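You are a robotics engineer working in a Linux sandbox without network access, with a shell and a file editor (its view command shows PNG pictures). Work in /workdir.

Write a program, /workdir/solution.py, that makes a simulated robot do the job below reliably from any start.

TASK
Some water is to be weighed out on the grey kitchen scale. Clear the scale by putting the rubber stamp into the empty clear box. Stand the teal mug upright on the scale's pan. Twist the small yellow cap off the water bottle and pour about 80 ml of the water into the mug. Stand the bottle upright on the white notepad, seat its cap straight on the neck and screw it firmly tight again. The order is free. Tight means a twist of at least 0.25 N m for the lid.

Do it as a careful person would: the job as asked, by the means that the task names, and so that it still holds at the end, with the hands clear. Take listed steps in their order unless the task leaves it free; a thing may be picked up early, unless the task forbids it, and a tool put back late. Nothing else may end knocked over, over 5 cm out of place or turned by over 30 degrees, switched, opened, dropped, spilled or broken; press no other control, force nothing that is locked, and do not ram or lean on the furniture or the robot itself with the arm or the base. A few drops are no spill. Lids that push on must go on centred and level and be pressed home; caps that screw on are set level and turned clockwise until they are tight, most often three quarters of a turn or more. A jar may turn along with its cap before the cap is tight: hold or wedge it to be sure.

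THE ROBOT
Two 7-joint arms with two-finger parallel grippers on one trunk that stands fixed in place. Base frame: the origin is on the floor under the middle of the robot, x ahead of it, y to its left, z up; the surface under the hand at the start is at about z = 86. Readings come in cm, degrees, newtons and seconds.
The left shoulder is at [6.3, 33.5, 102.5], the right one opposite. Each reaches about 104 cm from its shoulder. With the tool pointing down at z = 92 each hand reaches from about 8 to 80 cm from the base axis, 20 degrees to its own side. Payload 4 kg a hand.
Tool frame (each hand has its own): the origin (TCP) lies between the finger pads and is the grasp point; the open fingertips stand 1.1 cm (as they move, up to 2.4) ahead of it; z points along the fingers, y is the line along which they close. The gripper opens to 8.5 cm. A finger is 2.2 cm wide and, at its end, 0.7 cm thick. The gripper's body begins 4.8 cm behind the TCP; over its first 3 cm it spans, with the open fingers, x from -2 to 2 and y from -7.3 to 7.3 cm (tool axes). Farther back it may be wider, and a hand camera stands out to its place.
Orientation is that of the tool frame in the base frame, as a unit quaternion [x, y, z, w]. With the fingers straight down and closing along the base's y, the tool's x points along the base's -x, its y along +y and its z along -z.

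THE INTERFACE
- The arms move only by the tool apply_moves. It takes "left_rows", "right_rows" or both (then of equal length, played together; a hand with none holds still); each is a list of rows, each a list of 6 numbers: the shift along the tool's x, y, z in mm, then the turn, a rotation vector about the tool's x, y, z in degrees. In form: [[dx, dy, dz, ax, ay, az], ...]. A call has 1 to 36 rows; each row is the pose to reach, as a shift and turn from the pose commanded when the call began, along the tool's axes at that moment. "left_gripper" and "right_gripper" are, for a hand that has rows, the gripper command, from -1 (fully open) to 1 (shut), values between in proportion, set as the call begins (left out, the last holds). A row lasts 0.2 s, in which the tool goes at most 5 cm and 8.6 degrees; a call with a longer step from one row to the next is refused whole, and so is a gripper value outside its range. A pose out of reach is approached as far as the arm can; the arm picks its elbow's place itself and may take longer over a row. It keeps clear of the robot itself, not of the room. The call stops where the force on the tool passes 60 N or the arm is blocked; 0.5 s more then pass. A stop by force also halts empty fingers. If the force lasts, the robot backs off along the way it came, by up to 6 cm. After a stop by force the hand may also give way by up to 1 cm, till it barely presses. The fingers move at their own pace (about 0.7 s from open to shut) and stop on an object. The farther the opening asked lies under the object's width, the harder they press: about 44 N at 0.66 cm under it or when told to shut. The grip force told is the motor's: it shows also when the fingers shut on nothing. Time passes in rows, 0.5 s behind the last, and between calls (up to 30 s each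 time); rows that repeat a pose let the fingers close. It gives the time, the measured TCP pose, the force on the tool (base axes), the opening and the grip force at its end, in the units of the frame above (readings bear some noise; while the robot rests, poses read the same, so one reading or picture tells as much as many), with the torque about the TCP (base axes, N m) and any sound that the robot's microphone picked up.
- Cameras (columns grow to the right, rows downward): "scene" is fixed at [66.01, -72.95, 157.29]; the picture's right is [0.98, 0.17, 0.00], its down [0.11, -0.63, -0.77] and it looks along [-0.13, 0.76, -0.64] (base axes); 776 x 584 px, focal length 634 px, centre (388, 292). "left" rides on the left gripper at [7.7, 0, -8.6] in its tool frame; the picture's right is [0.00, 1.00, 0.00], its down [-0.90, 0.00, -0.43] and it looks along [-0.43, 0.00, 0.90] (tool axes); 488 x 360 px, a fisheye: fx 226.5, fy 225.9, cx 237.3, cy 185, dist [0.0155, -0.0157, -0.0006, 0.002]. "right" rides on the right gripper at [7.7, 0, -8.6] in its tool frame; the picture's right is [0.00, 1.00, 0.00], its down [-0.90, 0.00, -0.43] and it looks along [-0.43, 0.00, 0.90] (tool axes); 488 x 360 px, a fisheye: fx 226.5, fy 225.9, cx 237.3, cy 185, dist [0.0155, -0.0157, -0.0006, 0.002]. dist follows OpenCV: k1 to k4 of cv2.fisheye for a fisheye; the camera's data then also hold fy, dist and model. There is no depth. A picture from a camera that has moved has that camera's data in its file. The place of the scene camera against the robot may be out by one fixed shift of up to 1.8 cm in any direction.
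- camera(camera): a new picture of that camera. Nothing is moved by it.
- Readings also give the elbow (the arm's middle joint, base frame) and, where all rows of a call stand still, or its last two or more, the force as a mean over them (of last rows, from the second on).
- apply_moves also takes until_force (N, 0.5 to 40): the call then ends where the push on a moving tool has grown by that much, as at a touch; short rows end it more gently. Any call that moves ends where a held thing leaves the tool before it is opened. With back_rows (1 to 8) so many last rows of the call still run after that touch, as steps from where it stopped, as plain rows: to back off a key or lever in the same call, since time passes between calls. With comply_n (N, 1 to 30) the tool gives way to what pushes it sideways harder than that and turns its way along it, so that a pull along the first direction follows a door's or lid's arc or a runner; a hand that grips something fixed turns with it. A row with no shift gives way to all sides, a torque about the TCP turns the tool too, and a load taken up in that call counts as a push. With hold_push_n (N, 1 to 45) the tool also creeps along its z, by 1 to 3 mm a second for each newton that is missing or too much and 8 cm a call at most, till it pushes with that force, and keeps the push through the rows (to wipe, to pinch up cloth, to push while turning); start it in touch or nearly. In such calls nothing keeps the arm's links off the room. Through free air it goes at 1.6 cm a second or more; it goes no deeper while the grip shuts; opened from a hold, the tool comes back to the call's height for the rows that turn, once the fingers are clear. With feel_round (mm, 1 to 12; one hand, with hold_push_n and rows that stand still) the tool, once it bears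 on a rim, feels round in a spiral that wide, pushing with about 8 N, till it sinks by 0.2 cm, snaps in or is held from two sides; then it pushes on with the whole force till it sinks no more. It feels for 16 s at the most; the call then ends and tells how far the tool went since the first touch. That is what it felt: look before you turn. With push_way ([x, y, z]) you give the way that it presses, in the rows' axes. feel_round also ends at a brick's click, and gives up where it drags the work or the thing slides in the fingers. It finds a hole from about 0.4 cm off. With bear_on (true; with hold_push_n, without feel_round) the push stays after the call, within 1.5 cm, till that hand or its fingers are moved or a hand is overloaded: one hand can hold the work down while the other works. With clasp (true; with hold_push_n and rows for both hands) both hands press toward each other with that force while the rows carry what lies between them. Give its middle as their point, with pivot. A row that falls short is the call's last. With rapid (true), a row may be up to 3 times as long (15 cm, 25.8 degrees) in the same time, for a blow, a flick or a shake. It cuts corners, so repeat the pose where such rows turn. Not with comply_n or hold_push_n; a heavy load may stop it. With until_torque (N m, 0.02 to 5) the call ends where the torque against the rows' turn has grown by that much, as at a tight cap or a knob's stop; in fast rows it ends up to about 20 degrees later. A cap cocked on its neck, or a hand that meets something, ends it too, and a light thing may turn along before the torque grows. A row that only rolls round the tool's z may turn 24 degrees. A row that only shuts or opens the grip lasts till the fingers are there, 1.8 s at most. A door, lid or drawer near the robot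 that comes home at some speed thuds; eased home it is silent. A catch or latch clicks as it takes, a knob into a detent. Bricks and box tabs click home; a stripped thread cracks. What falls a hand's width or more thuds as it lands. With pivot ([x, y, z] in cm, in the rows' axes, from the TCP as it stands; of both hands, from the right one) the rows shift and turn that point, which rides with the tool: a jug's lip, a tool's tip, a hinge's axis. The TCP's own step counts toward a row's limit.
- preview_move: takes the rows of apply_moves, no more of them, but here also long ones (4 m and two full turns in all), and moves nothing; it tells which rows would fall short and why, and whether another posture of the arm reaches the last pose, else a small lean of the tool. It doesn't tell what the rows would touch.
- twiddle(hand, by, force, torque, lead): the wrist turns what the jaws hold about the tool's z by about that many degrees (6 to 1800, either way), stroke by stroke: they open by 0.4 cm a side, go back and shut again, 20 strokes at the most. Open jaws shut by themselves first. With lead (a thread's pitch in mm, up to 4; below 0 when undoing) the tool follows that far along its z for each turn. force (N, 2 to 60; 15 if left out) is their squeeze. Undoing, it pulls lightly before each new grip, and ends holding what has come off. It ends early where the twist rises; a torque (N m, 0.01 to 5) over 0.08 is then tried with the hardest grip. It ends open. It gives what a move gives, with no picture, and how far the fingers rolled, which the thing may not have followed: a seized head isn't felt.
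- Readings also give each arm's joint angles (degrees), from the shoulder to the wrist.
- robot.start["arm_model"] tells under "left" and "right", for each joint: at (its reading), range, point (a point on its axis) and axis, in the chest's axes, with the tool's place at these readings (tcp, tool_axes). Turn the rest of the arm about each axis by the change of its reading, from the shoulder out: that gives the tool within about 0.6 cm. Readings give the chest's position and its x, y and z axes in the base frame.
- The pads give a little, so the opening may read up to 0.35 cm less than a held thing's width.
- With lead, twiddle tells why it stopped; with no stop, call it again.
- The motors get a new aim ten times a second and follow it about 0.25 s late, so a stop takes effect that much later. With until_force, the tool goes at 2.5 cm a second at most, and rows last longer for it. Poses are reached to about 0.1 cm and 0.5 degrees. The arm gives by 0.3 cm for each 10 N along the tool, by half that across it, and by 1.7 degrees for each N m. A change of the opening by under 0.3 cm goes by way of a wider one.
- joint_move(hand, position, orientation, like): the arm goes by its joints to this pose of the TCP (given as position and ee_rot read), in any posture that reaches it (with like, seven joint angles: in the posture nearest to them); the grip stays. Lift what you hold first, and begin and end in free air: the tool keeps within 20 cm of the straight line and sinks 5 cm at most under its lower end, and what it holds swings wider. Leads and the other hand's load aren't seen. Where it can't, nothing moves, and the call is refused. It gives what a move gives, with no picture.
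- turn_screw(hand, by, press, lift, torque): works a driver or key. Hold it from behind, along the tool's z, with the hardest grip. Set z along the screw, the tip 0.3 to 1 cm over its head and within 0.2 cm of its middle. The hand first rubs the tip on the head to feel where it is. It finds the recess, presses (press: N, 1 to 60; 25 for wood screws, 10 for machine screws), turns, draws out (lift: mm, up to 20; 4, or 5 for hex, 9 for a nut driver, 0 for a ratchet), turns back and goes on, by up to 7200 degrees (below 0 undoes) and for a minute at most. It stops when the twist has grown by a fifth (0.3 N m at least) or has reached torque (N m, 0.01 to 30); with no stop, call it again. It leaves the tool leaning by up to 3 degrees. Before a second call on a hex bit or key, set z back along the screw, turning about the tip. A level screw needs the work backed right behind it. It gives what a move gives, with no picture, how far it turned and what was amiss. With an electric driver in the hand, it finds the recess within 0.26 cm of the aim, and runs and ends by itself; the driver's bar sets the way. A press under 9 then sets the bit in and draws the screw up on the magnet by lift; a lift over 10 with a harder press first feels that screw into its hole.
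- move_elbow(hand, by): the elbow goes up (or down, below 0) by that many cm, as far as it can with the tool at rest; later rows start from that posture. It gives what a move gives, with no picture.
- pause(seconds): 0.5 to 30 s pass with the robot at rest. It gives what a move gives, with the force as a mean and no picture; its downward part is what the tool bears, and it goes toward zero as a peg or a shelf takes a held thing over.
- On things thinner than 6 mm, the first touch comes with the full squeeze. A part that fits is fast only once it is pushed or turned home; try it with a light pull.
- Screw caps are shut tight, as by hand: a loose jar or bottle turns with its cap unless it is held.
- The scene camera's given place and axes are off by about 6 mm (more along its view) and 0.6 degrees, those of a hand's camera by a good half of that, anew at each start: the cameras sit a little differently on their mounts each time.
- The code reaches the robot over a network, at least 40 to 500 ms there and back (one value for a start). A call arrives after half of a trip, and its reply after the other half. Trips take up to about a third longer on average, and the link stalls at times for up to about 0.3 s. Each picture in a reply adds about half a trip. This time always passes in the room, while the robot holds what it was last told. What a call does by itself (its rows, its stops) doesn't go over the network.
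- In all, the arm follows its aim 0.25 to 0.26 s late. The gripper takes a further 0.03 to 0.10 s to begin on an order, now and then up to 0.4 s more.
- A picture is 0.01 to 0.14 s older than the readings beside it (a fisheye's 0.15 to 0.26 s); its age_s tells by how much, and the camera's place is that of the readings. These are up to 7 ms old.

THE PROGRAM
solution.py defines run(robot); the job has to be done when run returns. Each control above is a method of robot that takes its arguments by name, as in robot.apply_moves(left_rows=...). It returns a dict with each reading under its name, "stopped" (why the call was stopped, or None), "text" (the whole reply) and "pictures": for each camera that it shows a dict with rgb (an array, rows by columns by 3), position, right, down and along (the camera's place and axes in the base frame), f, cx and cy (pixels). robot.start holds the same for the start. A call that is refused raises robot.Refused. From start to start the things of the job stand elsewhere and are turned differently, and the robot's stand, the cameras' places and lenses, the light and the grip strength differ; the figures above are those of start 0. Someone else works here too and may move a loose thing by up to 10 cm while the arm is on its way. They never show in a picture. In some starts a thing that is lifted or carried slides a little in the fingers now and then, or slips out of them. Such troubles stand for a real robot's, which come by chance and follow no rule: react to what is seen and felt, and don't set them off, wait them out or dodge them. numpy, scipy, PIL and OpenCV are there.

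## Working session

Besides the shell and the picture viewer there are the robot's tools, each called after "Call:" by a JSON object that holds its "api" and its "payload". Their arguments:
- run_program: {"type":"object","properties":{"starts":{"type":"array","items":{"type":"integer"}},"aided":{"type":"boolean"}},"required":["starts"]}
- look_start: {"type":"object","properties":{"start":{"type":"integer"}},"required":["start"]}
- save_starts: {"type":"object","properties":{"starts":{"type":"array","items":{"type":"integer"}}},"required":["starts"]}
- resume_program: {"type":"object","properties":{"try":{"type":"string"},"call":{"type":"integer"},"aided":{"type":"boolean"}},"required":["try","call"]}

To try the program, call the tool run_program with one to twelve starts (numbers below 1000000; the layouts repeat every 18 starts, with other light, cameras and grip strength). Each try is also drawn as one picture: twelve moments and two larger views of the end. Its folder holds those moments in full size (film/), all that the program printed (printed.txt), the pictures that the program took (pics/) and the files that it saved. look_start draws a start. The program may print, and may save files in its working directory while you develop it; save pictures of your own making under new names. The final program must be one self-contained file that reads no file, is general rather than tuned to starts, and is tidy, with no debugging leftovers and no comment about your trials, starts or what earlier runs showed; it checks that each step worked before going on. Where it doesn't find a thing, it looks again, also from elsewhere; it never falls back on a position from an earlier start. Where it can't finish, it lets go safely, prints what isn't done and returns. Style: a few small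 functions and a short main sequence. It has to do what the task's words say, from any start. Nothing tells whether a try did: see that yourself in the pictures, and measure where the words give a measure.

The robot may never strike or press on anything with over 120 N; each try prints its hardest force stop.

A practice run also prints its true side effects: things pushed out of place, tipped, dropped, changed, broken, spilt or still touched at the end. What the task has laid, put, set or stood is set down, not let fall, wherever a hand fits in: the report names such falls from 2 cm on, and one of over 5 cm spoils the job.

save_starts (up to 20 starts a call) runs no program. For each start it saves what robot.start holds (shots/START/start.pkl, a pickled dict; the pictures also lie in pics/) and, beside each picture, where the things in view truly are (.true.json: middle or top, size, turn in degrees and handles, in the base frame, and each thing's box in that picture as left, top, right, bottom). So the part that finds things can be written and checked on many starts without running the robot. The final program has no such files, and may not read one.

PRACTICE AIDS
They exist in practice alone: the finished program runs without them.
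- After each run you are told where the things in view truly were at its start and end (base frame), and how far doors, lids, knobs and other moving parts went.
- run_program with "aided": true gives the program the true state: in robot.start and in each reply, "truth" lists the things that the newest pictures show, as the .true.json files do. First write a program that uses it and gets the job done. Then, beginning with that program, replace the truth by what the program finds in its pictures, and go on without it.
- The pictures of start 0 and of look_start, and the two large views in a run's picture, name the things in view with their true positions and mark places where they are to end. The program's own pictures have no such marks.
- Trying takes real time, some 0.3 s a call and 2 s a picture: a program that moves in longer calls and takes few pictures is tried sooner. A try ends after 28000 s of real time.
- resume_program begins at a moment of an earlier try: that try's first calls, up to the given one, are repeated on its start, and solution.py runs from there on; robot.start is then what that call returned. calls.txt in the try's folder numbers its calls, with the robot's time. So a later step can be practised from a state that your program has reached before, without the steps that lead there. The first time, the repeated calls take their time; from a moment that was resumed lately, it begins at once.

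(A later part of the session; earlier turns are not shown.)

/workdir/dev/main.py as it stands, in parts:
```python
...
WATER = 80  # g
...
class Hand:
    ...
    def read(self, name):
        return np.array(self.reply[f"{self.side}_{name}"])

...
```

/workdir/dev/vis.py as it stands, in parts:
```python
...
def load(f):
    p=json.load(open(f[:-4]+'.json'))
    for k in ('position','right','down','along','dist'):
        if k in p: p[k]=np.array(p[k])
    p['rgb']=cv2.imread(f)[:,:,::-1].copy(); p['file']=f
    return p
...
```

```bash
cd /workdir && wc -l dev/main.py && sed -n 1,420p dev/main.py
```

```text
819 dev/main.py
"""Clear the scale, stand the mug on it, pour 80 ml, cap the bottle and stand it on the notepad.

Lengths are in cm and angles in degrees, in the base frame. A thing's place is the middle of its foot.
The left hand moves the stamp, the mug and the cap and reads the display; the right hand has the bottle.
"""
from collections import namedtuple
from types import SimpleNamespace

import cv2
import numpy as np
from scipy.optimize import least_squares
from scipy.spatial.transform import Rotation

WATER = 80  # g
TIGHT = 0.5  # N m
TABLE = 86.0
SCALE_HEIGHT, MUG_HEIGHT, KNOB_HEIGHT, LIP_HEIGHT = 1.8, 9.5, 6.1, 21.3
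CARRY_HOLD, TWIST_HOLD = 10.5, 12.0  # grip heights on the bottle
NECK_VIEW = 13.5  # height of the open jaws round the bottle from which the camera sees the whole cap
CAP_HOLD = 2.5  # TCP over the lower edge of the cap, which is held with the fingertips
UP = np.array([0.0, 0.0, 1.0])
OVERHEAD = [15, 19, 0, 46, 6, 94, -14]  # arm postures
SIDEWAYS = [-60, 60, -65, 100, -30, 60, 110]
LOOKOUTS = [(52, 22, 0, 25), (34, 28, 0, 15), (60, 6, -20, 40), (36, 12, 10, 20)]  # x, y, yaw, lean for the left hand


class Trouble(Exception):
    """A step did not work out."""


# ---------------------------------------------------------------- geometry

def heading(yaw):
    return np.array([np.cos(np.radians(yaw)), np.sin(np.radians(yaw)), 0.0])


def wrap(angle):
    return (angle + 180) % 360 - 180


def at(place, z):
    return np.array([place[0], place[1], z], float)


def apart(a, b):
    return np.hypot(a[0] - b[0], a[1] - b[1])


def ramp(x, low, high):
    return np.clip((x - low) / (high - low), 0, 1)


def tool(yaw, lean=0.0):
    """Fingers down with the camera toward yaw, then swung up toward yaw by lean."""
    return Rotation.from_euler("ZYX", [yaw, -lean, 180], degrees=True)


def outside(shape, u, v):
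    """Signed distance from a rounded oblong: (length, width, corner radius, shift along u)."""
    length, width, corner, shift = shape
    a, b = abs(u - shift) - length / 2 + corner, abs(v) - width / 2 + corner
    return np.hypot(np.maximum(a, 0), np.maximum(b, 0)) + np.minimum(np.maximum(a, b), 0) - corner


def on_scale(scale, ahead=1.8, left=0.0):
    """A point on top of the scale; the middle of the pan unless told otherwise."""
    return scale.place + ahead * heading(scale.yaw) + left * heading(scale.yaw + 90) + SCALE_HEIGHT * UP


def covers(thing, shape, place, margin=0.0):
    offset = place - thing.place
    return outside(shape, offset @ heading(thing.yaw), offset @ heading(thing.yaw + 90)) < -margin


def skirt(path, obstacle, radius):
    """Bend a path round an obstacle."""
    away = (path - obstacle) * [1, 1, 0]
    distance = np.linalg.norm(away, axis=1, keepdims=True) + 1e-6
    radius = min(radius, distance[0, 0], distance[-1, 0])
    return path + away / distance * np.maximum(radius - distance, 0)


# ---------------------------------------------------------------- seeing

SCALE, NOTEPAD, BOX = (22, 17, 1.8, 0), (20, 14.8, 0, 0), (17.4, 13.2, 1.2, 0)
MUG, HANDLE, STAMP, DISC = (7.7, 7.7, 3.85, 0), (2.6, 1.2, 0, 6.2), (6.2, 3.2, 0.2, 0), (3, 3, 1.5, 0)
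WOOD = np.float32([0.62, 0.49, 0.35])

# A band is (cue, height, shape, from, to): the cue is expected between these distances from the shape's edge.
Stencil = namedtuple("Stencil", "clear_score cell size yaws bands")
STENCILS = {
    "scale": Stencil(0.4, 0.35, 15, range(-30, 31, 3), [
        ("pale", 1.8, SCALE, -2, 0), ("wood", 1.8, SCALE, 0.3, 1.8), ("not white", 1.8, SCALE, -9, 0),
        ("bright", 1.8, SCALE, -0.7, 0), ("not bright", 1.8, SCALE, 0, 0.7)]),
    "notepad": Stencil(0.26, 0.4, 15, range(0, 180, 4), [
        ("white", 0.8, NOTEPAD, -9, 0), ("not white", 0.8, NOTEPAD, 0.2, 1.7),
        ("bright", 0.8, NOTEPAD, -0.7, 0), ("not bright", 0.8, NOTEPAD, 0, 0.7)]),
    "box": Stencil(0.15, 0.3, 12, range(0, 180, 3), [
        ("pale", 6.6, BOX, -9, 0), ("not white", 6.6, BOX, -9, -1),
        ("bright", 6.6, BOX, -0.7, 0), ("bright", 6.6, BOX, -0.6, -0.1), ("not bright", 6.6, BOX, 0.3, 1.1),
        ("not bright", 6.6, BOX, -1.9, -1.1), ("not bright", 6.6, BOX, -2.2, -1.4)]),
    "mug": Stencil(0.33, 0.15, 5, [0], [
        ("by teal", 9.5, MUG, -4, 0), ("not teal", 9.5, MUG, -4, -0.4), ("not wood", 9.5, MUG, -1.5, -0.4),
        ("bright", 9.5, MUG, -0.3, -0.1), ("bright", 9.5, MUG, -0.25, -0.05), ("not bright", 9.5, MUG, 0.2, 0.45),
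        ("dim", 0, MUG, -4, -1)]),
    "handle": Stencil(0.2, 0.15, 8, range(0, 360, 6), [("teal", 7.5, HANDLE, -1, 0)]),
    "stamp": Stencil(0.4, 0.2, 5, range(0, 180, 10), [
        ("russet", 2, STAMP, -2, 0), ("not russet", 2, STAMP, 0.2, 1.2), ("russet", 6.3, DISC, -2, 0),
        ("not russet", 6.3, DISC, 0.5, 2.5)]),
    "bottle": Stencil(0.3, 0.2, 4, [0], [("yellow", 20.9, DISC, -2, 0), ("not yellow", 20.9, DISC, 0.8, 1.8)]),
    "cap": Stencil(0.5, 0.2, 4, [0], [("yellow", 0.7, DISC, -2, 0), ("not yellow", 0.7, DISC, 0.8, 1.8)]),
    "bare table": Stencil(0.93, 0.3, 5, [0], [("not pale", 0, DISC, -2, 3), ("wood", 0, DISC, -2, 3)]),
}
Sighting = namedtuple("Sighting", "score place yaw")

# Outlines of the yellow parts as (radius, height) circles: the neck's ring, ring and cap, the cap alone.
RING = [(1.46, 20.0), (1.46, 20.4)]
CAPPED = [(1.48, 20.0), (1.53, 20.7), (1.48, 21.9)]
CAP = [(1.53, 0.2), (1.48, 1.4)]
WAYS = np.array([heading(yaw) for yaw in range(0, 360, 10)])

GLYPHS = """
........ ........ ........ ........ ........ ........ ........ ........ ........ ........ ........
.+####+. ..+##+.. .+####+. .+####+. ....##+. .######. ..+###+. +######+ .+####+. .+####+. ........
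.+#++##. .+###+.. .##++##. .##++##. ...+##+. .##...+. .+##+##. .++++##+ .##+.##. +##++##. ........
.##..+#. .+.+#+.. .++..+#. .+...+#+ ...###+. .#+..... .##..... ....+#+. .#+..+#. +#+..##. .+##++++
.#+..+#+ ...+#+.. .....##. ....+##. ..#++#+. .###++.. .#++++.. ....##+. .##.+##. +#+..+#+ +##++##+
+#+..+#+ ...+#+.. ....##+. ...###+. .+#..#+. .######. +######. ...+#+.. .+####+. +##++##+ +#+..+#+
+#+..+#+ ...+#+.. ..+##+.. ...++#+. .#+.+#+. .+...+#+ +##..+#+ ...##+.. .##+.##. .+#####+ +#+..+#+
+#+..+#+ ...+#+.. .+##+... .....+#+ +##+###+ .....+#+ +#+..+#+ ..+#+... +#+..+#+ ..++.+#+ +#+..+#+
.##..##. ...+#+.. .##+.... +#+..+#+ +++####+ +#+..+#+ +##..+#+ ..+#+... +#+..+#+ .++..##. +#+..##+
.+####+. .++###++ +######+ .######. ....+#+. +######. .+#####. ..##+... +##++##. .#####+. +######+
..+##+.. .+####++ .++####+ .++##+.. .....++. .++##+.. ..+##++. ..+#+... .++###.. .+###+.. .++++##+
........ ........ ........ ........ ........ ........ ........ ........ ........ ........ .++..+#+
........ ........ ........ ........ ........ ........ ........ ........ ........ ........ .##++##.
........ ........ ........ ........ ........ ........ ........ ........ ........ ........ .++##++.
........ ........ ........ ........ ........ ........ ........ ........ ........ ........ ........
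"""


def project(picture, points):
    """Pixels of base-frame points in a hand's fisheye picture."""
    offset = points - picture["position"]
    x, y, z = (offset @ picture[axis] for axis in ("right", "down", "along"))
    radial = np.hypot(x, y) + 1e-9
    angle = np.arctan2(radial, z)
    gain = angle * np.polyval([*picture["dist"][::-1], 1], angle ** 2) / radial
    return np.stack([picture["cx"] + picture["f"] * gain * x, picture["cy"] + picture["fy"] * gain * y], -1)


def sample(picture, image, points):
    return cv2.remap(np.float32(image), np.float32(project(picture, points)), None, cv2.INTER_LINEAR)


def balanced(picture):
    """The picture with its light and colour cast evened out, by making the table's wood the usual colour."""
    rgb = cv2.GaussianBlur(np.float32(picture["rgb"]) / 255, (0, 0), 0.6)
    hue, sat, val = cv2.split(cv2.cvtColor(rgb, cv2.COLOR_RGB2HSV))
    table = (abs(hue - 29) < 14) & (abs(sat - 0.47) < 0.2) & (val > 0.25)
    return rgb * WOOD / np.median(rgb[table], axis=0) if table.any() else rgb


def cues(picture):
    """Maps from 0 to 1 of what each pixel looks like."""
    rgb = balanced(picture)
    hue, sat, val = cv2.split(cv2.cvtColor(rgb, cv2.COLOR_RGB2HSV))
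    r, g, b = cv2.split(np.log(rgb + 0.02))
    blue = np.maximum(b, -1.4)
    teal = ramp(abs(hue - 180), 25, 18) * ramp(sat, 0.2, 0.32) * ramp(val, 0.06, 0.12)
    reach = int(4000 / max(picture["position"][2] - TABLE - 5, 15))
    maps = {
        "pale": ramp(r - b, 0.38, 0.16) * ramp(g, -1.5, -1.2) * ramp(sat, 0.5, 0.35),
        "wood": ramp(r - b, 0.11, 0.27) * ramp(val, 0.1, 0.2),
        "russet": ramp(abs(r - 1.3 * g + 0.3 * b - 0.21), 0.065, 0.04) * ramp(val, 0.2, 0.3),
        "dim": ramp(r, -0.7, -1.0),
        "white": ramp(np.minimum(r, b), -0.37, -0.17),
        "bright": 0.5 + 0.5 * np.tanh((blue - cv2.GaussianBlur(blue, (0, 0), 4)) / 0.06),
        "yellow": ramp(abs(hue - 43), 8, 6) * ramp(sat, 0.54, 0.62) * ramp(val, 0.15, 0.25),
        "teal": teal,
        "by teal": cv2.dilate(cv2.erode(teal, np.ones((3, 3))), np.ones((reach, reach))),
    }
    return {**maps, **{"not " + name: 1 - image for name, image in maps.items()}}


def match(picture, name, near, span=(13, 13)):
    """The best fit of a thing's stencil to the picture, as seen from above; a score of 1 or more is a clear one."""
    stencil, maps = STENCILS[name], cues(picture)
    cell = stencil.cell

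    def grid(reach):
        return np.meshgrid(*[cell * np.arange(-(r // cell), r // cell + 1) for r in reach], indexing="ij")

    x, y = grid(np.add(span, stencil.size))
    u, v = grid([stencil.size] * 2)
    views = [sample(picture, maps[cue], near + np.dstack([x, y, 0 * x + z])) for cue, z, *_ in stencil.bands]
    fits = []
    for yaw in stencil.yaws:
        c, s, _ = heading(yaw)
        score = 1.0
        for view, (_, _, shape, low, high) in zip(views, stencil.bands):
            edge = outside(shape, c * u + s * v, c * v - s * u)
            band = np.float32(ramp(edge - low, -cell / 2, cell / 2) * ramp(high - edge, -cell / 2, cell / 2))
            score = score * cv2.matchTemplate(view, band / band.sum(), cv2.TM_CCORR)
        peak = np.unravel_index(score.argmax(), score.shape) - np.array(score.shape) // 2
        fits.append(Sighting(score.max() / stencil.clear_score, near + cell * at(peak, 0), yaw))
    return max(fits, key=lambda fit: fit.score)


def sight(picture, name, near, span=(13, 13), least=1.0):
    """Like match, but None unless the fit scores at least this much."""
    fit = match(picture, name, near, span)
    return fit if fit.score >= least else None


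def yellow_outline(picture, middle):
    """How far the yellow part near this point reaches in the picture along each of WAYS."""
    r, g, b = cv2.split(255 * balanced(picture))
    radius = 3.6 * picture["f"] / np.linalg.norm(middle - picture["position"])
    gold = np.clip(np.minimum(r, g) - 1.1 * b - 0.6 * abs(r - g), 0, 255)
    gold = np.float32(cv2.medianBlur(np.uint8(gold), 2 * int(radius / 20) + 1))
    pixels = np.dstack(np.indices(gold.shape)[::-1])
    window = np.linalg.norm(pixels - project(picture, middle), axis=2) < radius
    ground, peak = np.percentile(gold[window], [60, 99.5]) if window.any() else (0, 0)
    if peak - ground < 25:
        raise Trouble("nothing yellow is where the cap or the neck should be")
    mask = window & (gold > 0.75 * ground + 0.25 * peak)
    _, labels = cv2.connectedComponents(cv2.dilate(np.uint8(mask), np.ones((int(radius / 7) + 1, 3))))
    blob = mask & (labels == np.bincount(labels[mask], gold[mask] ** 2).argmax())
    return (pixels[blob] @ WAYS[:, :2].T).max(0) + 0.3


def fit_outline(picture, outline, circles, place, height_known=False):
    """The place of an upright round part, from the lower half of its outline; the upper may be shaded or hidden."""
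    body = np.vstack([radius * WAYS + height * UP for radius, height in circles])
    stiffness = [0.1, 0.1, 1000 if height_known else 0.1]

    def misfit(shift):
        reach = (project(picture, place + shift + body) @ WAYS[:, :2].T).max(0)
        return np.r_[(reach - outline)[WAYS[:, 1] > -0.1], stiffness * shift]

    fit = least_squares(misfit, np.zeros(3), loss="soft_l1")
    if np.sqrt(np.mean(fit.fun ** 2)) > 0.12 * outline.mean():
        raise Trouble("the cap or the neck does not look upright and whole")
    return place + fit.x


def see_neck(hand, place):
    """The bottle from the side: its place, and the height of its yellow parts over their width."""
    picture = hand.look()
    outline = yellow_outline(picture, place + 20.8 * UP)
    stack = (outline[9] + outline[27]) / (outline[0] + outline[18])
    capped = stack > 0.5
    place = fit_outline(picture, outline, CAPPED if capped else RING, place)
    return SimpleNamespace(place=place, stack=stack, capped=capped)


def read_display(picture, scale):
    """The three digits before the display's 'g', or None."""
    rows, columns = np.mgrid[-60:60, -100:100][..., None] * 0.0467
    face = on_scale(scale, -8.6 - rows, 0.5 - columns)
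    ink = -sample(picture, picture["rgb"].mean(2), face)
    art = [[[".+#".index(c) for c in word] for word in line.split()] for line in GLYPHS.strip().splitlines()]
    glyphs = [cv2.GaussianBlur(cv2.resize(g, None, fx=3, fy=3), (0, 0), 1) for g in np.float32(art).swapaxes(0, 1)]
    *digits, unit = [cv2.matchTemplate(ink, glyph, cv2.TM_CCOEFF_NORMED) for glyph in glyphs]
    digits = [cv2.dilate(digit, np.ones((5, 5))) for digit in digits]
    slots = np.array([np.roll(digits, shift, axis=2) for shift in (85, 61, 37)])
    score = np.minimum(unit, slots.max(1).min(0))
    row, column = np.unravel_index((score + unit).argmax(), score.shape)
    return int(slots[:, :, row, column].argmax(1) @ [100, 10, 1]) if score[row, column] > 0.75 else None


# ---------------------------------------------------------------- moving

class Hand:
    """One arm with its gripper, its camera and its latest readings."""

    def __init__(self, robot, side):
        self.robot, self.side, self.reply = robot, side, robot.start
        self.sign = 1 if side == "left" else -1
        self.shoulder = np.array([6.0, 33.0 * self.sign, 102.5])

    def read(self, name):
        return np.array(self.reply[f"{self.side}_{name}"])

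    @property
    def place(self):
        return self.read("position")

    @property
    def turn(self):
        return Rotation.from_quat(self.read("ee_rot"))

    def look(self):
        return self.robot.camera(camera=self.side)["pictures"][self.side]

    def holds(self, narrowest=0.3, widest=7.0):
        return self.read("grip_force") > 5 and narrowest < self.read("finger_gap") < widest

    def facing(self, place):
        x, y, _ = place - self.shoulder
        return np.degrees(np.arctan2(y, x))

    def stretch(self, place, turn):
        """Distance from the shoulder to the wrist at this pose."""
        return np.linalg.norm(place - 31 * turn.apply(UP) - self.shoulder)

    def lean_to_reach(self, place, yaw):
        return next((lean for lean in range(0, 75, 3) if self.stretch(place, tool(yaw, lean)) < 71), 75)

    def call(self, control, **arguments):
        """Use a control; gives the reason why it stopped early, or ''."""
        try:
            self.reply = getattr(self.robot, control)(**arguments)
        except self.robot.Refused as refusal:
            raise Trouble(f"{control} was refused: {refusal}") from None
        return self.reply["stopped"] or ""

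    def play(self, rows, **options):
        return self.call("apply_moves", **{f"{self.side}_rows": np.array(rows, float).tolist()}, **options)

    def grip(self, gap):
        self.play([[0] * 6], **{f"{self.side}_gripper": 1 - 2 * min(float(gap), 8.5) / 8.5})

    def roll(self, angle):
        self.play([[0, 0, 0, 0, 0, a] for a in np.linspace(0, angle, int(abs(angle) / 20) + 2)[1:]])

    def follow(self, poses, step=4.0, touch=None):
        """Go through these poses in straight lines. With touch (N), stop at a touch and tell whether there was one."""
        path = []
        for (start, first), (end, last) in zip([(self.place, self.turn)] + poses, poses):
            swing = (first.inv() * last).as_rotvec()
            count = int(max(np.linalg.norm(end - start) / step, np.degrees(np.linalg.norm(swing)) / 7)) + 1
            path += [(start + k * (end - start), first * Rotation.from_rotvec(k * swing))
                     for k in np.arange(1, count + 1) / count]
        for begin in range(0, len(path), 36):
            back = self.turn.inv()
            rows = [[*10 * back.apply(place - self.place), *(back * turn).as_rotvec(degrees=True)]
                    for place, turn in path[begin:begin + 36]]
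            stopped = self.play(rows, **({"until_force": touch} if touch else {}))
            if touch and "force" in stopped:
                return True
            if stopped:
                raise Trouble(stopped)
        if np.linalg.norm(self.place - poses[-1][0]) > 2:
            raise Trouble(f"the {self.side} hand fell short")
        return False

    def move(self, place, turn=None, **options):
        return self.follow([(place, self.turn if turn is None else turn)], **options)

    def reach_in(self, place):
        """The last few cm to a thing, by feel."""
        if self.move(place, step=0.4, touch=4):
            raise Trouble(f"the {self.side} fingers met something")

    def lower(self):
        """Go down until the held thing stands on something."""
        self.move(at(self.place, TABLE + 1), step=0.3, touch=4)

    def let_go(self):
        """Open the fingers and draw them back."""
        self.grip(self.read("finger_gap") + 2.6)
        self.withdraw()

    def withdraw(self):
        """Back off and rise over everything on the table."""
        if self.place[2] > TABLE + 28:
            return
        self.play([[0, 0, -20 * k, 0, 0, 0] for k in range(1, 5)])
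        yaw, pitch, _ = self.turn.as_euler("ZYX", degrees=True)
        above = at(self.place, TABLE + 31)
        self.move(above, tool(yaw, max(-pitch, self.lean_to_reach(above, yaw))))

    def swing(self, place, turn, posture=OVERHEAD):
        """Go by the joints to a pose high over the table."""
        self.withdraw()
        stopped = self.call("joint_move", hand=self.side, position=[float(x) for x in place],
                            orientation=turn.as_quat().tolist(), like=posture)
        if stopped:
            raise Trouble(stopped)

    def stand_by(self):
        """Wait at the side, with the camera on the middle of the table."""
        self.swing([50, 36 * self.sign, 128], tool(-30 * self.sign, 35))


# ---------------------------------------------------------------- finding and carrying

def survey(hand, *names):
    """Find things anywhere on the table: each by one clear sighting, or by faint ones that agree from two lookouts."""
    found, sightings = {}, {name: [] for name in names}
    for x, y, yaw, lean in LOOKOUTS:
        hand.swing([x, y * hand.sign, TABLE + 42], tool(yaw * hand.sign, lean))
        picture = hand.look()
        for name in [name for name in names if name not in found]:
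            seen = sight(picture, name, at((62, 0), TABLE), (44, 58), least=0.6)
            if seen and (seen.score >= 1 or any(apart(seen.place, old.place) < 2.5 for old in sightings[name])):
                found[name] = seen
            elif seen:
                sightings[name].append(seen)
        if len(found) == len(names):
            return [found[name] for name in names]
    raise Trouble("not found: " + ", ".join(name for name in names if name not in found))


def confirm(hand, name, place, slack=3.0):
    """Look again at a thing, which should still be about where it was."""
    seen = sight(hand.look(), name, place, least=0.4)
    if not seen or apart(seen.place, place) > slack:
        raise Trouble(f"the {name} is not where it should be")
    return seen


def track(watcher, name, target, go_over):
    """Bring a load over its target, and follow the target if the other hand sees that it was moved."""
    for _ in range(3):
        go_over(target)
        seen = sight(watcher.look(), name, target.place, least=0.7)
        if not seen or apart(seen.place, target.place) < 2.5:
            return target
```

```bash
cd /workdir && sed -n 420,900p dev/main.py; cat dev/shim.py
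```

```text
            return target
        target = seen
    raise Trouble(f"the {name} keeps moving")


def carry(hand, path, turn, weight=0.0):
    """Carry a load along a path in short legs, feeling after each that it still hangs in the fingers."""
    first = hand.turn
    swing = (first.inv() * turn).as_rotvec() / len(path)
    poses = [(place, first * Rotation.from_rotvec(k * swing)) for k, place in enumerate(path, 1)]
    leg = 2 if weight else 6
    for begin in range(1, len(poses), leg):
        hand.follow(poses[begin:begin + leg], step=2.5)
        if not hand.holds() or weight and hand.read("force")[2] > -weight / 2:
            raise Trouble(f"the load slipped in the {hand.side} hand")


def line(start, end):
    return np.linspace(start, end, int(np.linalg.norm(end - start) / 1.6) + 2)


def lift(hand, by, weight=0.0):
    carry(hand, line(hand.place, hand.place + by * UP), hand.turn, weight)


def shut_on(hand, name, narrowest, widest):
    hand.grip(0)
    if not hand.holds(narrowest, widest):
        raise Trouble(f"the fingers did not get the {name}")


# ---------------------------------------------------------------- stamp and mug

def stamp_into_box(job):
    left = job.left
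    job.right.stand_by()
    scale, job.box, stamp = survey(left, "scale", "box", "stamp")
    if covers(job.box, BOX, stamp.place, 1):
        return
    place = stamp.place + covers(scale, SCALE, stamp.place, -1) * SCALE_HEIGHT * UP
    lean = left.lean_to_reach(job.box.place + 17 * UP, left.facing(job.box.place))
    turn = tool(left.facing(place), lean)
    left.grip(7.5)
    for height, back, slack in (8, 6, 3), (0, 7, 1.5), (0, 4, 1.2):
        left.move(place + (KNOB_HEIGHT + height) * UP - back * turn.apply(UP), turn)
        place = confirm(left, "stamp", place, slack).place
    left.reach_in(place + KNOB_HEIGHT * UP)
    shut_on(left, "stamp", 2.2, 3.5)
    lift(left, TABLE + 9 - place[2])
    job.box = track(job.right, "box", job.box, lambda goal: carry(
        left, line(left.place, at(goal.place, left.place[2])), tool(left.facing(goal.place), lean)))
    left.lower()
    left.grip(5.5)
    left.move(left.place + 10 * UP - 4 * heading(left.facing(left.place)))
    confirm(left, "stamp", job.box.place, 5)


def pinch_mug(hand, mug, pan):
    """Take the mug by its rim; gives the tool's pose for the pan that leaves the handle clear of the bottle."""
    yaw = hand.facing(mug.place)
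    above = mug.place + 24 * UP - 5 * heading(yaw)
    hand.grip(3.8)
    hand.move(above, tool(yaw, max(15, hand.lean_to_reach(above, yaw))))
    mug = confirm(hand, "mug", mug.place)
    handle = match(hand.look(), "handle", mug.place, (0, 0)).yaw
    from_bottle = wrap(handle + hand.facing(pan) - yaw + 155)
    extra = np.copysign(max(0, 70 - abs(from_bottle)), from_bottle)
    yaw, pan_yaw = yaw - extra / 2, hand.facing(pan) + extra / 2
    side = np.copysign(90, wrap(yaw - handle))
    rim, pan_rim = (3.7 * heading(y + side) + (MUG_HEIGHT - 0.8) * UP for y in (yaw, pan_yaw))
    lean = max(hand.lean_to_reach(mug.place + rim + 7 * UP, yaw), hand.lean_to_reach(pan + pan_rim + 7 * UP, pan_yaw))
    for height, back, slack in (6, 2.5, 1.5), (3.8, 0, 0.9):
        hand.move(mug.place + rim + height * UP - back * heading(yaw), tool(yaw, lean))
        mug = confirm(hand, "mug", mug.place, slack)
    hand.reach_in(mug.place + rim)
    shut_on(hand, "mug", 0.3, 1.3)
    return pan_rim, tool(pan_yaw, lean)


def mug_onto_scale(job):
    left = job.left
    scale = survey(left, "scale")[0]
    mug = sight(left.look(), "mug", on_scale(scale), (8, 8), least=0.8) or survey(left, "mug")[0]
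    if apart(mug.place, on_scale(scale)) > 2.5:
        rim, turn = pinch_mug(left, mug, on_scale(scale))
        lift(left, 3, weight=3)
        scale = track(job.right, "scale", scale, lambda goal: carry(
            left, line(left.place, at(on_scale(goal) + rim, left.place[2])), turn, weight=3))
        left.lower()
        left.let_go()
    left.move(on_scale(scale) + [-8, 8, 28], tool(-25, 25))
    job.scale = confirm(left, "scale", scale.place)
    job.mug = confirm(left, "mug", on_scale(job.scale), 3.2)


# ---------------------------------------------------------------- bottle

def side_grip(hand, place):
    """A nearly level tool, turned so that the arm is neither cramped nor stretched at the bottle."""
    turns = [tool(yaw, 82) for yaw in np.linspace(hand.facing(place), 90, 40)]
    return min(turns, key=lambda turn: abs(hand.stretch(place + TWIST_HOLD * UP, turn) - 55))


def approach_bottle(job):
    """Find the bottle and bring the open jaws round it."""
    right = job.right
    right.grip(8.5)
    bottle, job.notepad = survey(right, "bottle", "notepad")
    turn = side_grip(right, bottle.place)
    ahead = turn.apply(UP) * [1, 1, 0]
    right.swing(bottle.place + 32 * UP - 14 * ahead, turn, SIDEWAYS)
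    place = confirm(right, "bottle", bottle.place).place
    for back in 14, 9, 5.5:
        right.move(place + NECK_VIEW * UP - back * ahead, turn, step=3)
        expected, place = place, at(see_neck(right, place).place, TABLE)
        if apart(place, expected) > back / 3:
            raise Trouble("the bottle is not where it should be")
    right.reach_in(place + NECK_VIEW * UP)


def hold_bottle(job, height):
    """Let the bottle stand by itself and take a fresh, square grip on it; gives the view of its neck."""
    right = job.right
    if right.holds(4.5):
        right.lower()
    right.grip(8.5)
    right.move(at(right.place, TABLE + NECK_VIEW))
    neck = see_neck(right, at(right.place, TABLE))
    right.move(at(neck.place, TABLE + height))
    shut_on(right, "bottle", 5.3, 6.8)
    return neck


def pick_bottle_up(job):
    """A bottle that has slid down but is still held by its body is lifted as it is: it may be standing on an edge."""
    right = job.right
    if not right.holds(4.5):
        approach_bottle(job)
    if not right.holds(5.5) or right.place[2] > TABLE + CARRY_HOLD + 3.5:
        hold_bottle(job, CARRY_HOLD)
    lift(right, 2.5, weight=3.2)


def carry_bottle(job, goal, turn):
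    path = line(job.right.place, at(goal, job.right.place[2]))
    carry(job.right, skirt(skirt(path, job.box.place, 16), job.mug.place, 20), turn, weight=3.2)


def bare_spot(picture, wish):
    """The first free piece of table at or to the left of this point."""
    for shift in range(0, 13, 3):
        if sight(picture, "bare table", wish + [0, shift, 0], (0, 0)):
            return wish + [0, shift, 0]
    raise Trouble("there is no free room in front of the scale")


def fetch_bottle(job):
    """Bring the bottle in front of the scale, where both hands reach it."""
    front = at(on_scale(job.scale) - [21, 0, 0], TABLE)
    job.left.swing(front + [-6, 10, 36], tool(0, 22))
    picture = job.left.look()
    job.bottle_spot = bare_spot(picture, front)
    job.cap_spot = bare_spot(picture, job.bottle_spot + [0, 21, 0])
    job.left.stand_by()
    pick_bottle_up(job)
    carry_bottle(job, job.bottle_spot, tool(100, 82))


def bottle_onto_notepad(job):
    right = job.right
    job.left.swing([55, 12, 128], tool(-60, 35))
    pick_bottle_up(job)
    track(job.left, "notepad", job.notepad, lambda goal: carry_bottle(job, goal.place, side_grip(right, goal.place)))
    right.lower()
    right.let_go()
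    job.left.stand_by()
    bottle, job.notepad = survey(right, "bottle", "notepad")
    if not covers(job.notepad, NOTEPAD, bottle.place, 3.5):
        raise Trouble("the bottle is not wholly on the notepad")


# ---------------------------------------------------------------- cap

def centre_over(hand, place, circles):
    """Hover over a yellow part and place it from two opposite sides, which cancels the camera's own error."""
    top = circles[-1][1]
    hand.move(place + (top + 5.5) * UP, tool(hand.facing(place)))
    fits = []
    for angle in 90, -180:
        hand.roll(angle)
        picture = hand.look()
        outline = yellow_outline(picture, place + (top - 0.7) * UP)
        fits.append(fit_outline(picture, outline, circles, place, height_known=True))
    if apart(*fits) > 2.2:
        raise Trouble("the cap was moved")
    return np.mean(fits, axis=0)


def unwind(hand):
    hand.roll(-hand.read("joint angles")[6])


def lay_cap_down(job):
    left = job.left
    lift(left, 3)
    unwind(left)
    turn = tool(left.facing(job.cap_spot))
    left.follow([(left.place + [0, 12, 0], turn), (job.cap_spot + 12 * UP, turn), (job.cap_spot + 4 * UP, turn)], step=3)
    left.lower()
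    left.let_go()


def twist_cap_off(job, place):
    left = job.left
    left.swing(place + 32 * UP, tool(left.facing(place)))
    left.grip(5.5)
    job.bottle_spot = centre_over(left, place, CAPPED)
    left.move(job.bottle_spot + (LIP_HEIGHT + 3) * UP)
    left.reach_in(job.bottle_spot + (LIP_HEIGHT + 1.3) * UP)
    if "come off" not in left.call("twiddle", hand="left", by=-900, force=20, torque=1.5, lead=-3):
        raise Trouble("the cap did not come off")


def uncap(job):
    """Take the cap off, and note how the two cameras disagree about the neck's place."""
    neck = hold_bottle(job, TWIST_HOLD)
    if neck.capped:
        job.tight_stack = job.tight_stack or neck.stack
        twist_cap_off(job, at(neck.place, TABLE))
        lay_cap_down(job)
    neck = see_neck(job.right, job.bottle_spot)
    if neck.capped or not job.tight_stack:
        raise Trouble("the cap was not seen to come off")
    job.neck_error = neck.place - job.bottle_spot


def pick_cap_up(job):
    left = job.left
    left.withdraw()
    left.grip(5.5)
    left.move(job.cap_spot + [-6, 0, 31], tool(0, 15))
    cap = sight(left.look(), "cap", job.cap_spot) or survey(left, "cap")[0]
    left.move(cap.place + 26 * UP, tool(left.facing(cap.place)))
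    place = centre_over(left, cap.place, CAP)
    unwind(left)
    left.move(place + 4 * UP, tool(left.facing(place)))
    left.reach_in(place + CAP_HOLD * UP)
    shut_on(left, "cap", 2.8, 3.5)


def seat_cap(hand, place):
    """Set the held cap level on the neck; tells whether it sank onto the thread."""
    turn = tool(hand.facing(place))
    lip = place + (LIP_HEIGHT + CAP_HOLD) * UP
    hand.follow([(at(hand.place, lip[2] + 2.5), hand.turn), (lip + 2.5 * UP, turn)], step=3)
    hand.move(lip + 0.4 * UP, turn, step=1)
    if not hand.holds(2.8, 3.5):
        raise Trouble("the cap slipped")
    for search in {}, {"feel_round": 5}:
        hand.play([[0] * 6] * 8, hold_push_n=8, **search)
        if hand.place[2] < lip[2] - 0.35:
            return True
    return False


def recap(job):
    left = job.left
    if hold_bottle(job, TWIST_HOLD).capped:
        uncap(job)
    pick_cap_up(job)
    place = at(see_neck(job.right, at(job.right.place, TABLE)).place - job.neck_error, TABLE)
    if not seat_cap(left, place):
        lay_cap_down(job)
        raise Trouble("the cap did not sink onto the neck")
    stopped = left.call("twiddle", hand="left", by=900, force=30, torque=TIGHT, lead=3)
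    turned = left.reply["fingers rolled"]
    print(f"cap turned by {turned:.0f} degrees: {stopped}")
    left.grip(5.5)
    left.withdraw()
    unwind(left)
    neck = hold_bottle(job, CARRY_HOLD)
    if "torque asked for" not in stopped or turned < 170 or not neck.capped or neck.stack > job.tight_stack + 0.035:
        raise Trouble("the cap is not screwed home")


# ---------------------------------------------------------------- water

DISPLAY_VIEWS = [((-8, 14, 10), -55, 35), ((-3, 18, 12), -80, 40), ((4, 16, 8), -100, 45)]


def face_display(job, view):
    offset, yaw, lean = view
    job.left.move(on_scale(job.scale, -8.6, 1) + offset, tool(yaw, lean))


def weigh(job):
    """Read the display, from other sides if need be."""
    for view in [None] + DISPLAY_VIEWS:
        if view:
            face_display(job, view)
        grams = read_display(job.left.look(), job.scale)
        if grams is not None:
            return grams
    raise Trouble("the display cannot be read")


def pouring_pose(mug, lip, upright, tilt):
    """The hand's pose that tips the lip (given in the tool's axes) over the mug and keeps the foot off the scale."""
    turn = Rotation.from_rotvec(tilt * heading(100), degrees=True) * upright
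    c, s, _ = heading(tilt)
    short = max(1.3, 22 - LIP_HEIGHT * s)
    height = max(MUG_HEIGHT + 3.6, 2.2 + LIP_HEIGHT * c + 3.2 * s)
    return mug.place - short * heading(10) + height * UP - turn.apply(lip), turn


def meter_out(job, pose):
    """Tip on in steps that shrink as the display nears the goal."""
    poured, gain = weigh(job) - job.tare, 0
    while poured + gain / 2 < WATER - 0.5:
        job.tilt += np.clip((WATER - poured - 2 * gain) / 50, 0.15 * (gain < 2), 1.2)
        if job.tilt > 100 or poured < -20:
            raise Trouble("no water arrives on the scale")
        job.right.follow([pose(job.tilt)] * 4)
        if not job.right.holds(5.3):
            raise Trouble("the bottle slipped")
        gain = weigh(job) - job.tare - poured
        poured += gain


def pour(job):
    right = job.right
    mug_onto_scale(job)
    job.left.move(job.left.place + [-8, 10, 0])
    face_display(job, DISPLAY_VIEWS[0])
    job.tare = job.tare or weigh(job)
    hold_bottle(job, CARRY_HOLD)
    upright = right.turn
    lip = upright.inv().apply((LIP_HEIGHT - CARRY_HOLD) * UP)
    lift(right, 2.5, weight=3.2)
    home = right.place

    def pose(tilt):
        return pouring_pose(job.mug, lip, upright, tilt)

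    try:
        right.follow([pose(tilt) for tilt in np.linspace(0, job.tilt, 24)], step=1.5)
        meter_out(job, pose)
    finally:
        tilt = np.degrees((right.turn * upright.inv()).magnitude())
        right.follow([pose(tilt) for tilt in np.linspace(tilt, 0, 21)[1:]] + [(home, upright)], step=1.5)
        job.tilt -= 2
    poured = weigh(job) - job.tare
    print(f"poured {poured} g")
    if poured < WATER - 6:
        raise Trouble("there is too little water in the mug")


# ---------------------------------------------------------------- the job

STEPS = [
    ("put the stamp into the box", stamp_into_box),
    ("stand the mug on the scale", mug_onto_scale),
    ("fetch the bottle", fetch_bottle),
    ("twist the cap off", uncap),
    ("pour the water", pour),
    ("screw the cap on", recap),
    ("stand the bottle on the notepad", bottle_onto_notepad),
]


def free(hand):
    """Set down what the hand holds and get clear of it."""
    try:
        if hand.holds():
            hand.lower()
        hand.let_go()
    except Trouble as trouble:
        print(f"while freeing the {hand.side} hand: {trouble}")


def attempt(job, name, step):
    """Each step begins with a look at how things stand, so it can simply be tried again."""
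    for _ in range(4):
        try:
            step(job)
            return True
        except Trouble as trouble:
            print(f"{name}: {trouble}")
            free(job.left)
    return False


def run(robot):
    job = SimpleNamespace(left=Hand(robot, "left"), right=Hand(robot, "right"), tare=None, tight_stack=None, tilt=66.0)
    for done, (name, step) in enumerate(STEPS):
        if not attempt(job, name, step):
            free(job.right)
            print("Not done:", "; ".join(name for name, _ in STEPS[done:]))
            return
    print("Done.")


# ---- practice-only logging
import json as _json, time as _time, traceback as _tb
_LOG = []; _N = [0]; _T = {}; _run = run; _match = match; _rd = read_display; _fo = fit_outline
def _where():
    return ">".join(f.name for f in _tb.extract_stack() if f.name in globals() and f.name not in ("run", "attempt", "_where", "match", "sight", "read_display", "fit_outline") and not f.name.startswith("_"))
class _Spy:
    def __init__(s, r): s.r = r; s.start = r.start; s.Refused = r.Refused
    def __getattr__(s, name):
        def f(**kw):
            t0 = _time.time(); r = getattr(s.r, name)(**kw); _N[0] += 1
            _LOG.append(dict(n=_N[0], name=name, where=_where(), real=_time.time() - t0, kw={k: (len(v) if k.endswith("rows") else v) for k, v in kw.items()}, **{k: v for k, v in r.items() if k not in ("pictures", "text")}))
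            return r
        return f
def match(p, name, near, span=(13, 13)):
    r = _match(p, name, near, span); _LOG.append(dict(n=_N[0], name="match", where=_where(), what=name, near=near, score=float(r.score), place=r.place, yaw=r.yaw)); return r
def read_display(p, s):
    r = _rd(p, s); _LOG.append(dict(n=_N[0], name="read", where=_where(), grams=r)); return r
def fit_outline(p, o, c, place, **k):
    r = _fo(p, o, c, place, **k); _LOG.append(dict(n=_N[0], name="fit", where=_where(), near=place, place=r, stack=float((o[9] + o[27]) / (o[0] + o[18])))); return r
def run(robot):
    try: _run(_Spy(robot))
    finally: _json.dump(_LOG, open("log.json", "w"), default=lambda a: a.tolist())
```

```bash
cd /workdir && ls; ls tries 2>/dev/null | tail -15; cat dev/show.py; python3 - <<'E'
import json,glob
for f in sorted(glob.glob('*/014_start*/log.json')+glob.glob('*/014_start*/*/log.json')):
    L=json.load(open(f))
    print(f,[e['grams'] for e in L if e['name']=='read'])
E
```

```text
dev
pics
runs
shots
solution.py
start0
import json,sys,glob,numpy as np
np.set_printoptions(precision=2,suppress=True)
d=glob.glob(f'/workdir/runs/{sys.argv[1]}')[0]; a,b=int(sys.argv[2]),int(sys.argv[3]); kinds=sys.argv[4] if len(sys.argv)>4 else 'mc'
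t=0
for r in json.load(open(d+'/log.json')):
    t=r.get('t',t)
    if not a<=r['n']<=b or r['name']=='camera': continue
    w=r['where'].split('>')[-1]
    if r['name'] in('match','fit','read'):
        if 'm' in kinds: print(r['n'],t,w,r['name'],*[np.round(r[k],2) if k!='what' and r[k] is not None else r[k] for k in('what','score','place','yaw','stack','grams') if k in r])
    elif 'c' in kinds or r.get('heard') or (r['stopped'] and 'as was asked' not in r['stopped']):
        h=r['kw'].get('hand') or ('left' if 'left_rows' in r['kw'] else 'right')
        print(r['n'],t,w,r['name'][:5],h[0],np.round(r[h+'_position'],2),'F',r[h+'_force'],'g',r[h+'_finger_gap'],r[h+'_grip_force'],r.get('heard',''),r.get('fingers rolled',''),(r['stopped'] or '').split(': ')[-1][:50])
runs/014_start119/log.json [300, 300, 300, 300, 300, 300, 300, 300, 300, 300, 300, 301, 313, 328, 338, 347, 354, 361, 366, 370, 374, 376, 377, 378, 380, 377]
runs/014_start121/log.json [300, 300, 300, 300, 300, 300, 300, 300, 300, 300, 300, 301, 313, 325, 337, 346, 358, 367, 364, 364, 369, 375, 377, 377, 378, 379, 380]
runs/014_start127/log.json [300, 300, 300, 300, 300, 300, 300, 300, 300, 300, 300, 307, 319, 331, 340, 352, 360, 362, 367, 371, 370, 372, 377, 378]
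runs/014_start128/log.json [300, 300, 300, 300, 300, 300, 300, 300, 300, 300, 300, 301, 313, 327, 339, 349, 356, 362, 368, 372, 371, 371, 373, 374, 377, 379, 380]
runs/014_start129/log.json [300, 300, 300, 300, 300, 300, 300, 300, 300, 300, 300, 301, 314, 324, 335, 346, 355, 363, 368, 374, 370, 371, 372, 376, 378, 379, 382]
runs/014_start133/log.json [300, 300, 300, 300, 300, 300, 300, 300, 300, 300, 300, 301, 311, 325, 335, 346, 355, 360, 362, 368, 376, 374]
runs/014_start134/log.json [300, 300, 300, 300, 300, 300, 300, 300, 300, 300, 300, 300, 312, 325, 336, 345, 354, 362, 367, 364, 367, 369, 375, 382, 382]
runs/014_start138/log.json [300, 300, 300, 300, 300, 300, 300, 300, 300, 300, 300, 300, 304, 316, 332, 344, 350, 358, 364, 371, 375, 377, 378, 380, 376]
runs/014_start141/log.json [300, 300, 300, 300, 300, 300, 300, 300, 300, 300, 300, 300, 307, 321, 333, 344, 353, 360, 365, 371, 374, 376, 376, 373, 375, 378, 380]
runs/014_start142/log.json [300, 300, 300, 300, 300, 300, 300, 300, 300, 300, 300, 307, 319, 331, 342, 352, 360, 366, 372, 373, 374, 371, 372, 378, 381]
runs/014_start143/log.json [300, 300, 300, 300, 300, 300, 300, 300, 300, 300, 300, 301, 314, 323, 337, 348, 357, 364, 369, 370, 371, 372, 374, 377, 379, 376]
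runs/014_start148/log.json [300, 300, 300, 300, 300, 300, 300, 300, 300, 300, 300, 308, 319, 332, 345, 354, 356, 360, 369, 376, 373, 373, 373, 373, 373, 373, 373, 373, 373, 373, 373, 373, 373, 374, 375, 377, 378, 379, 380]
```

```bash
cd /workdir && python3 - <<'E'
s=open('dev/main.py').read()
s=s.replace("while poured + gain / 2 < WATER - 0.5:","while poured < WATER - 1:")
s=s.replace("for _ in range(4):\n        try:\n            step(job)","for _ in range(6):\n        try:\n            step(job)")
open('dev/main.py','w').write(s)
E
diff dev/main.py dev/main_014.py; cat dev/main.py dev/shim.py > solution.py
```

```text
738c738
<     while poured < WATER - 1:
---
>     while poured + gain / 2 < WATER - 0.5:
802c802
<     for _ in range(6):
---
>     for _ in range(4):
```

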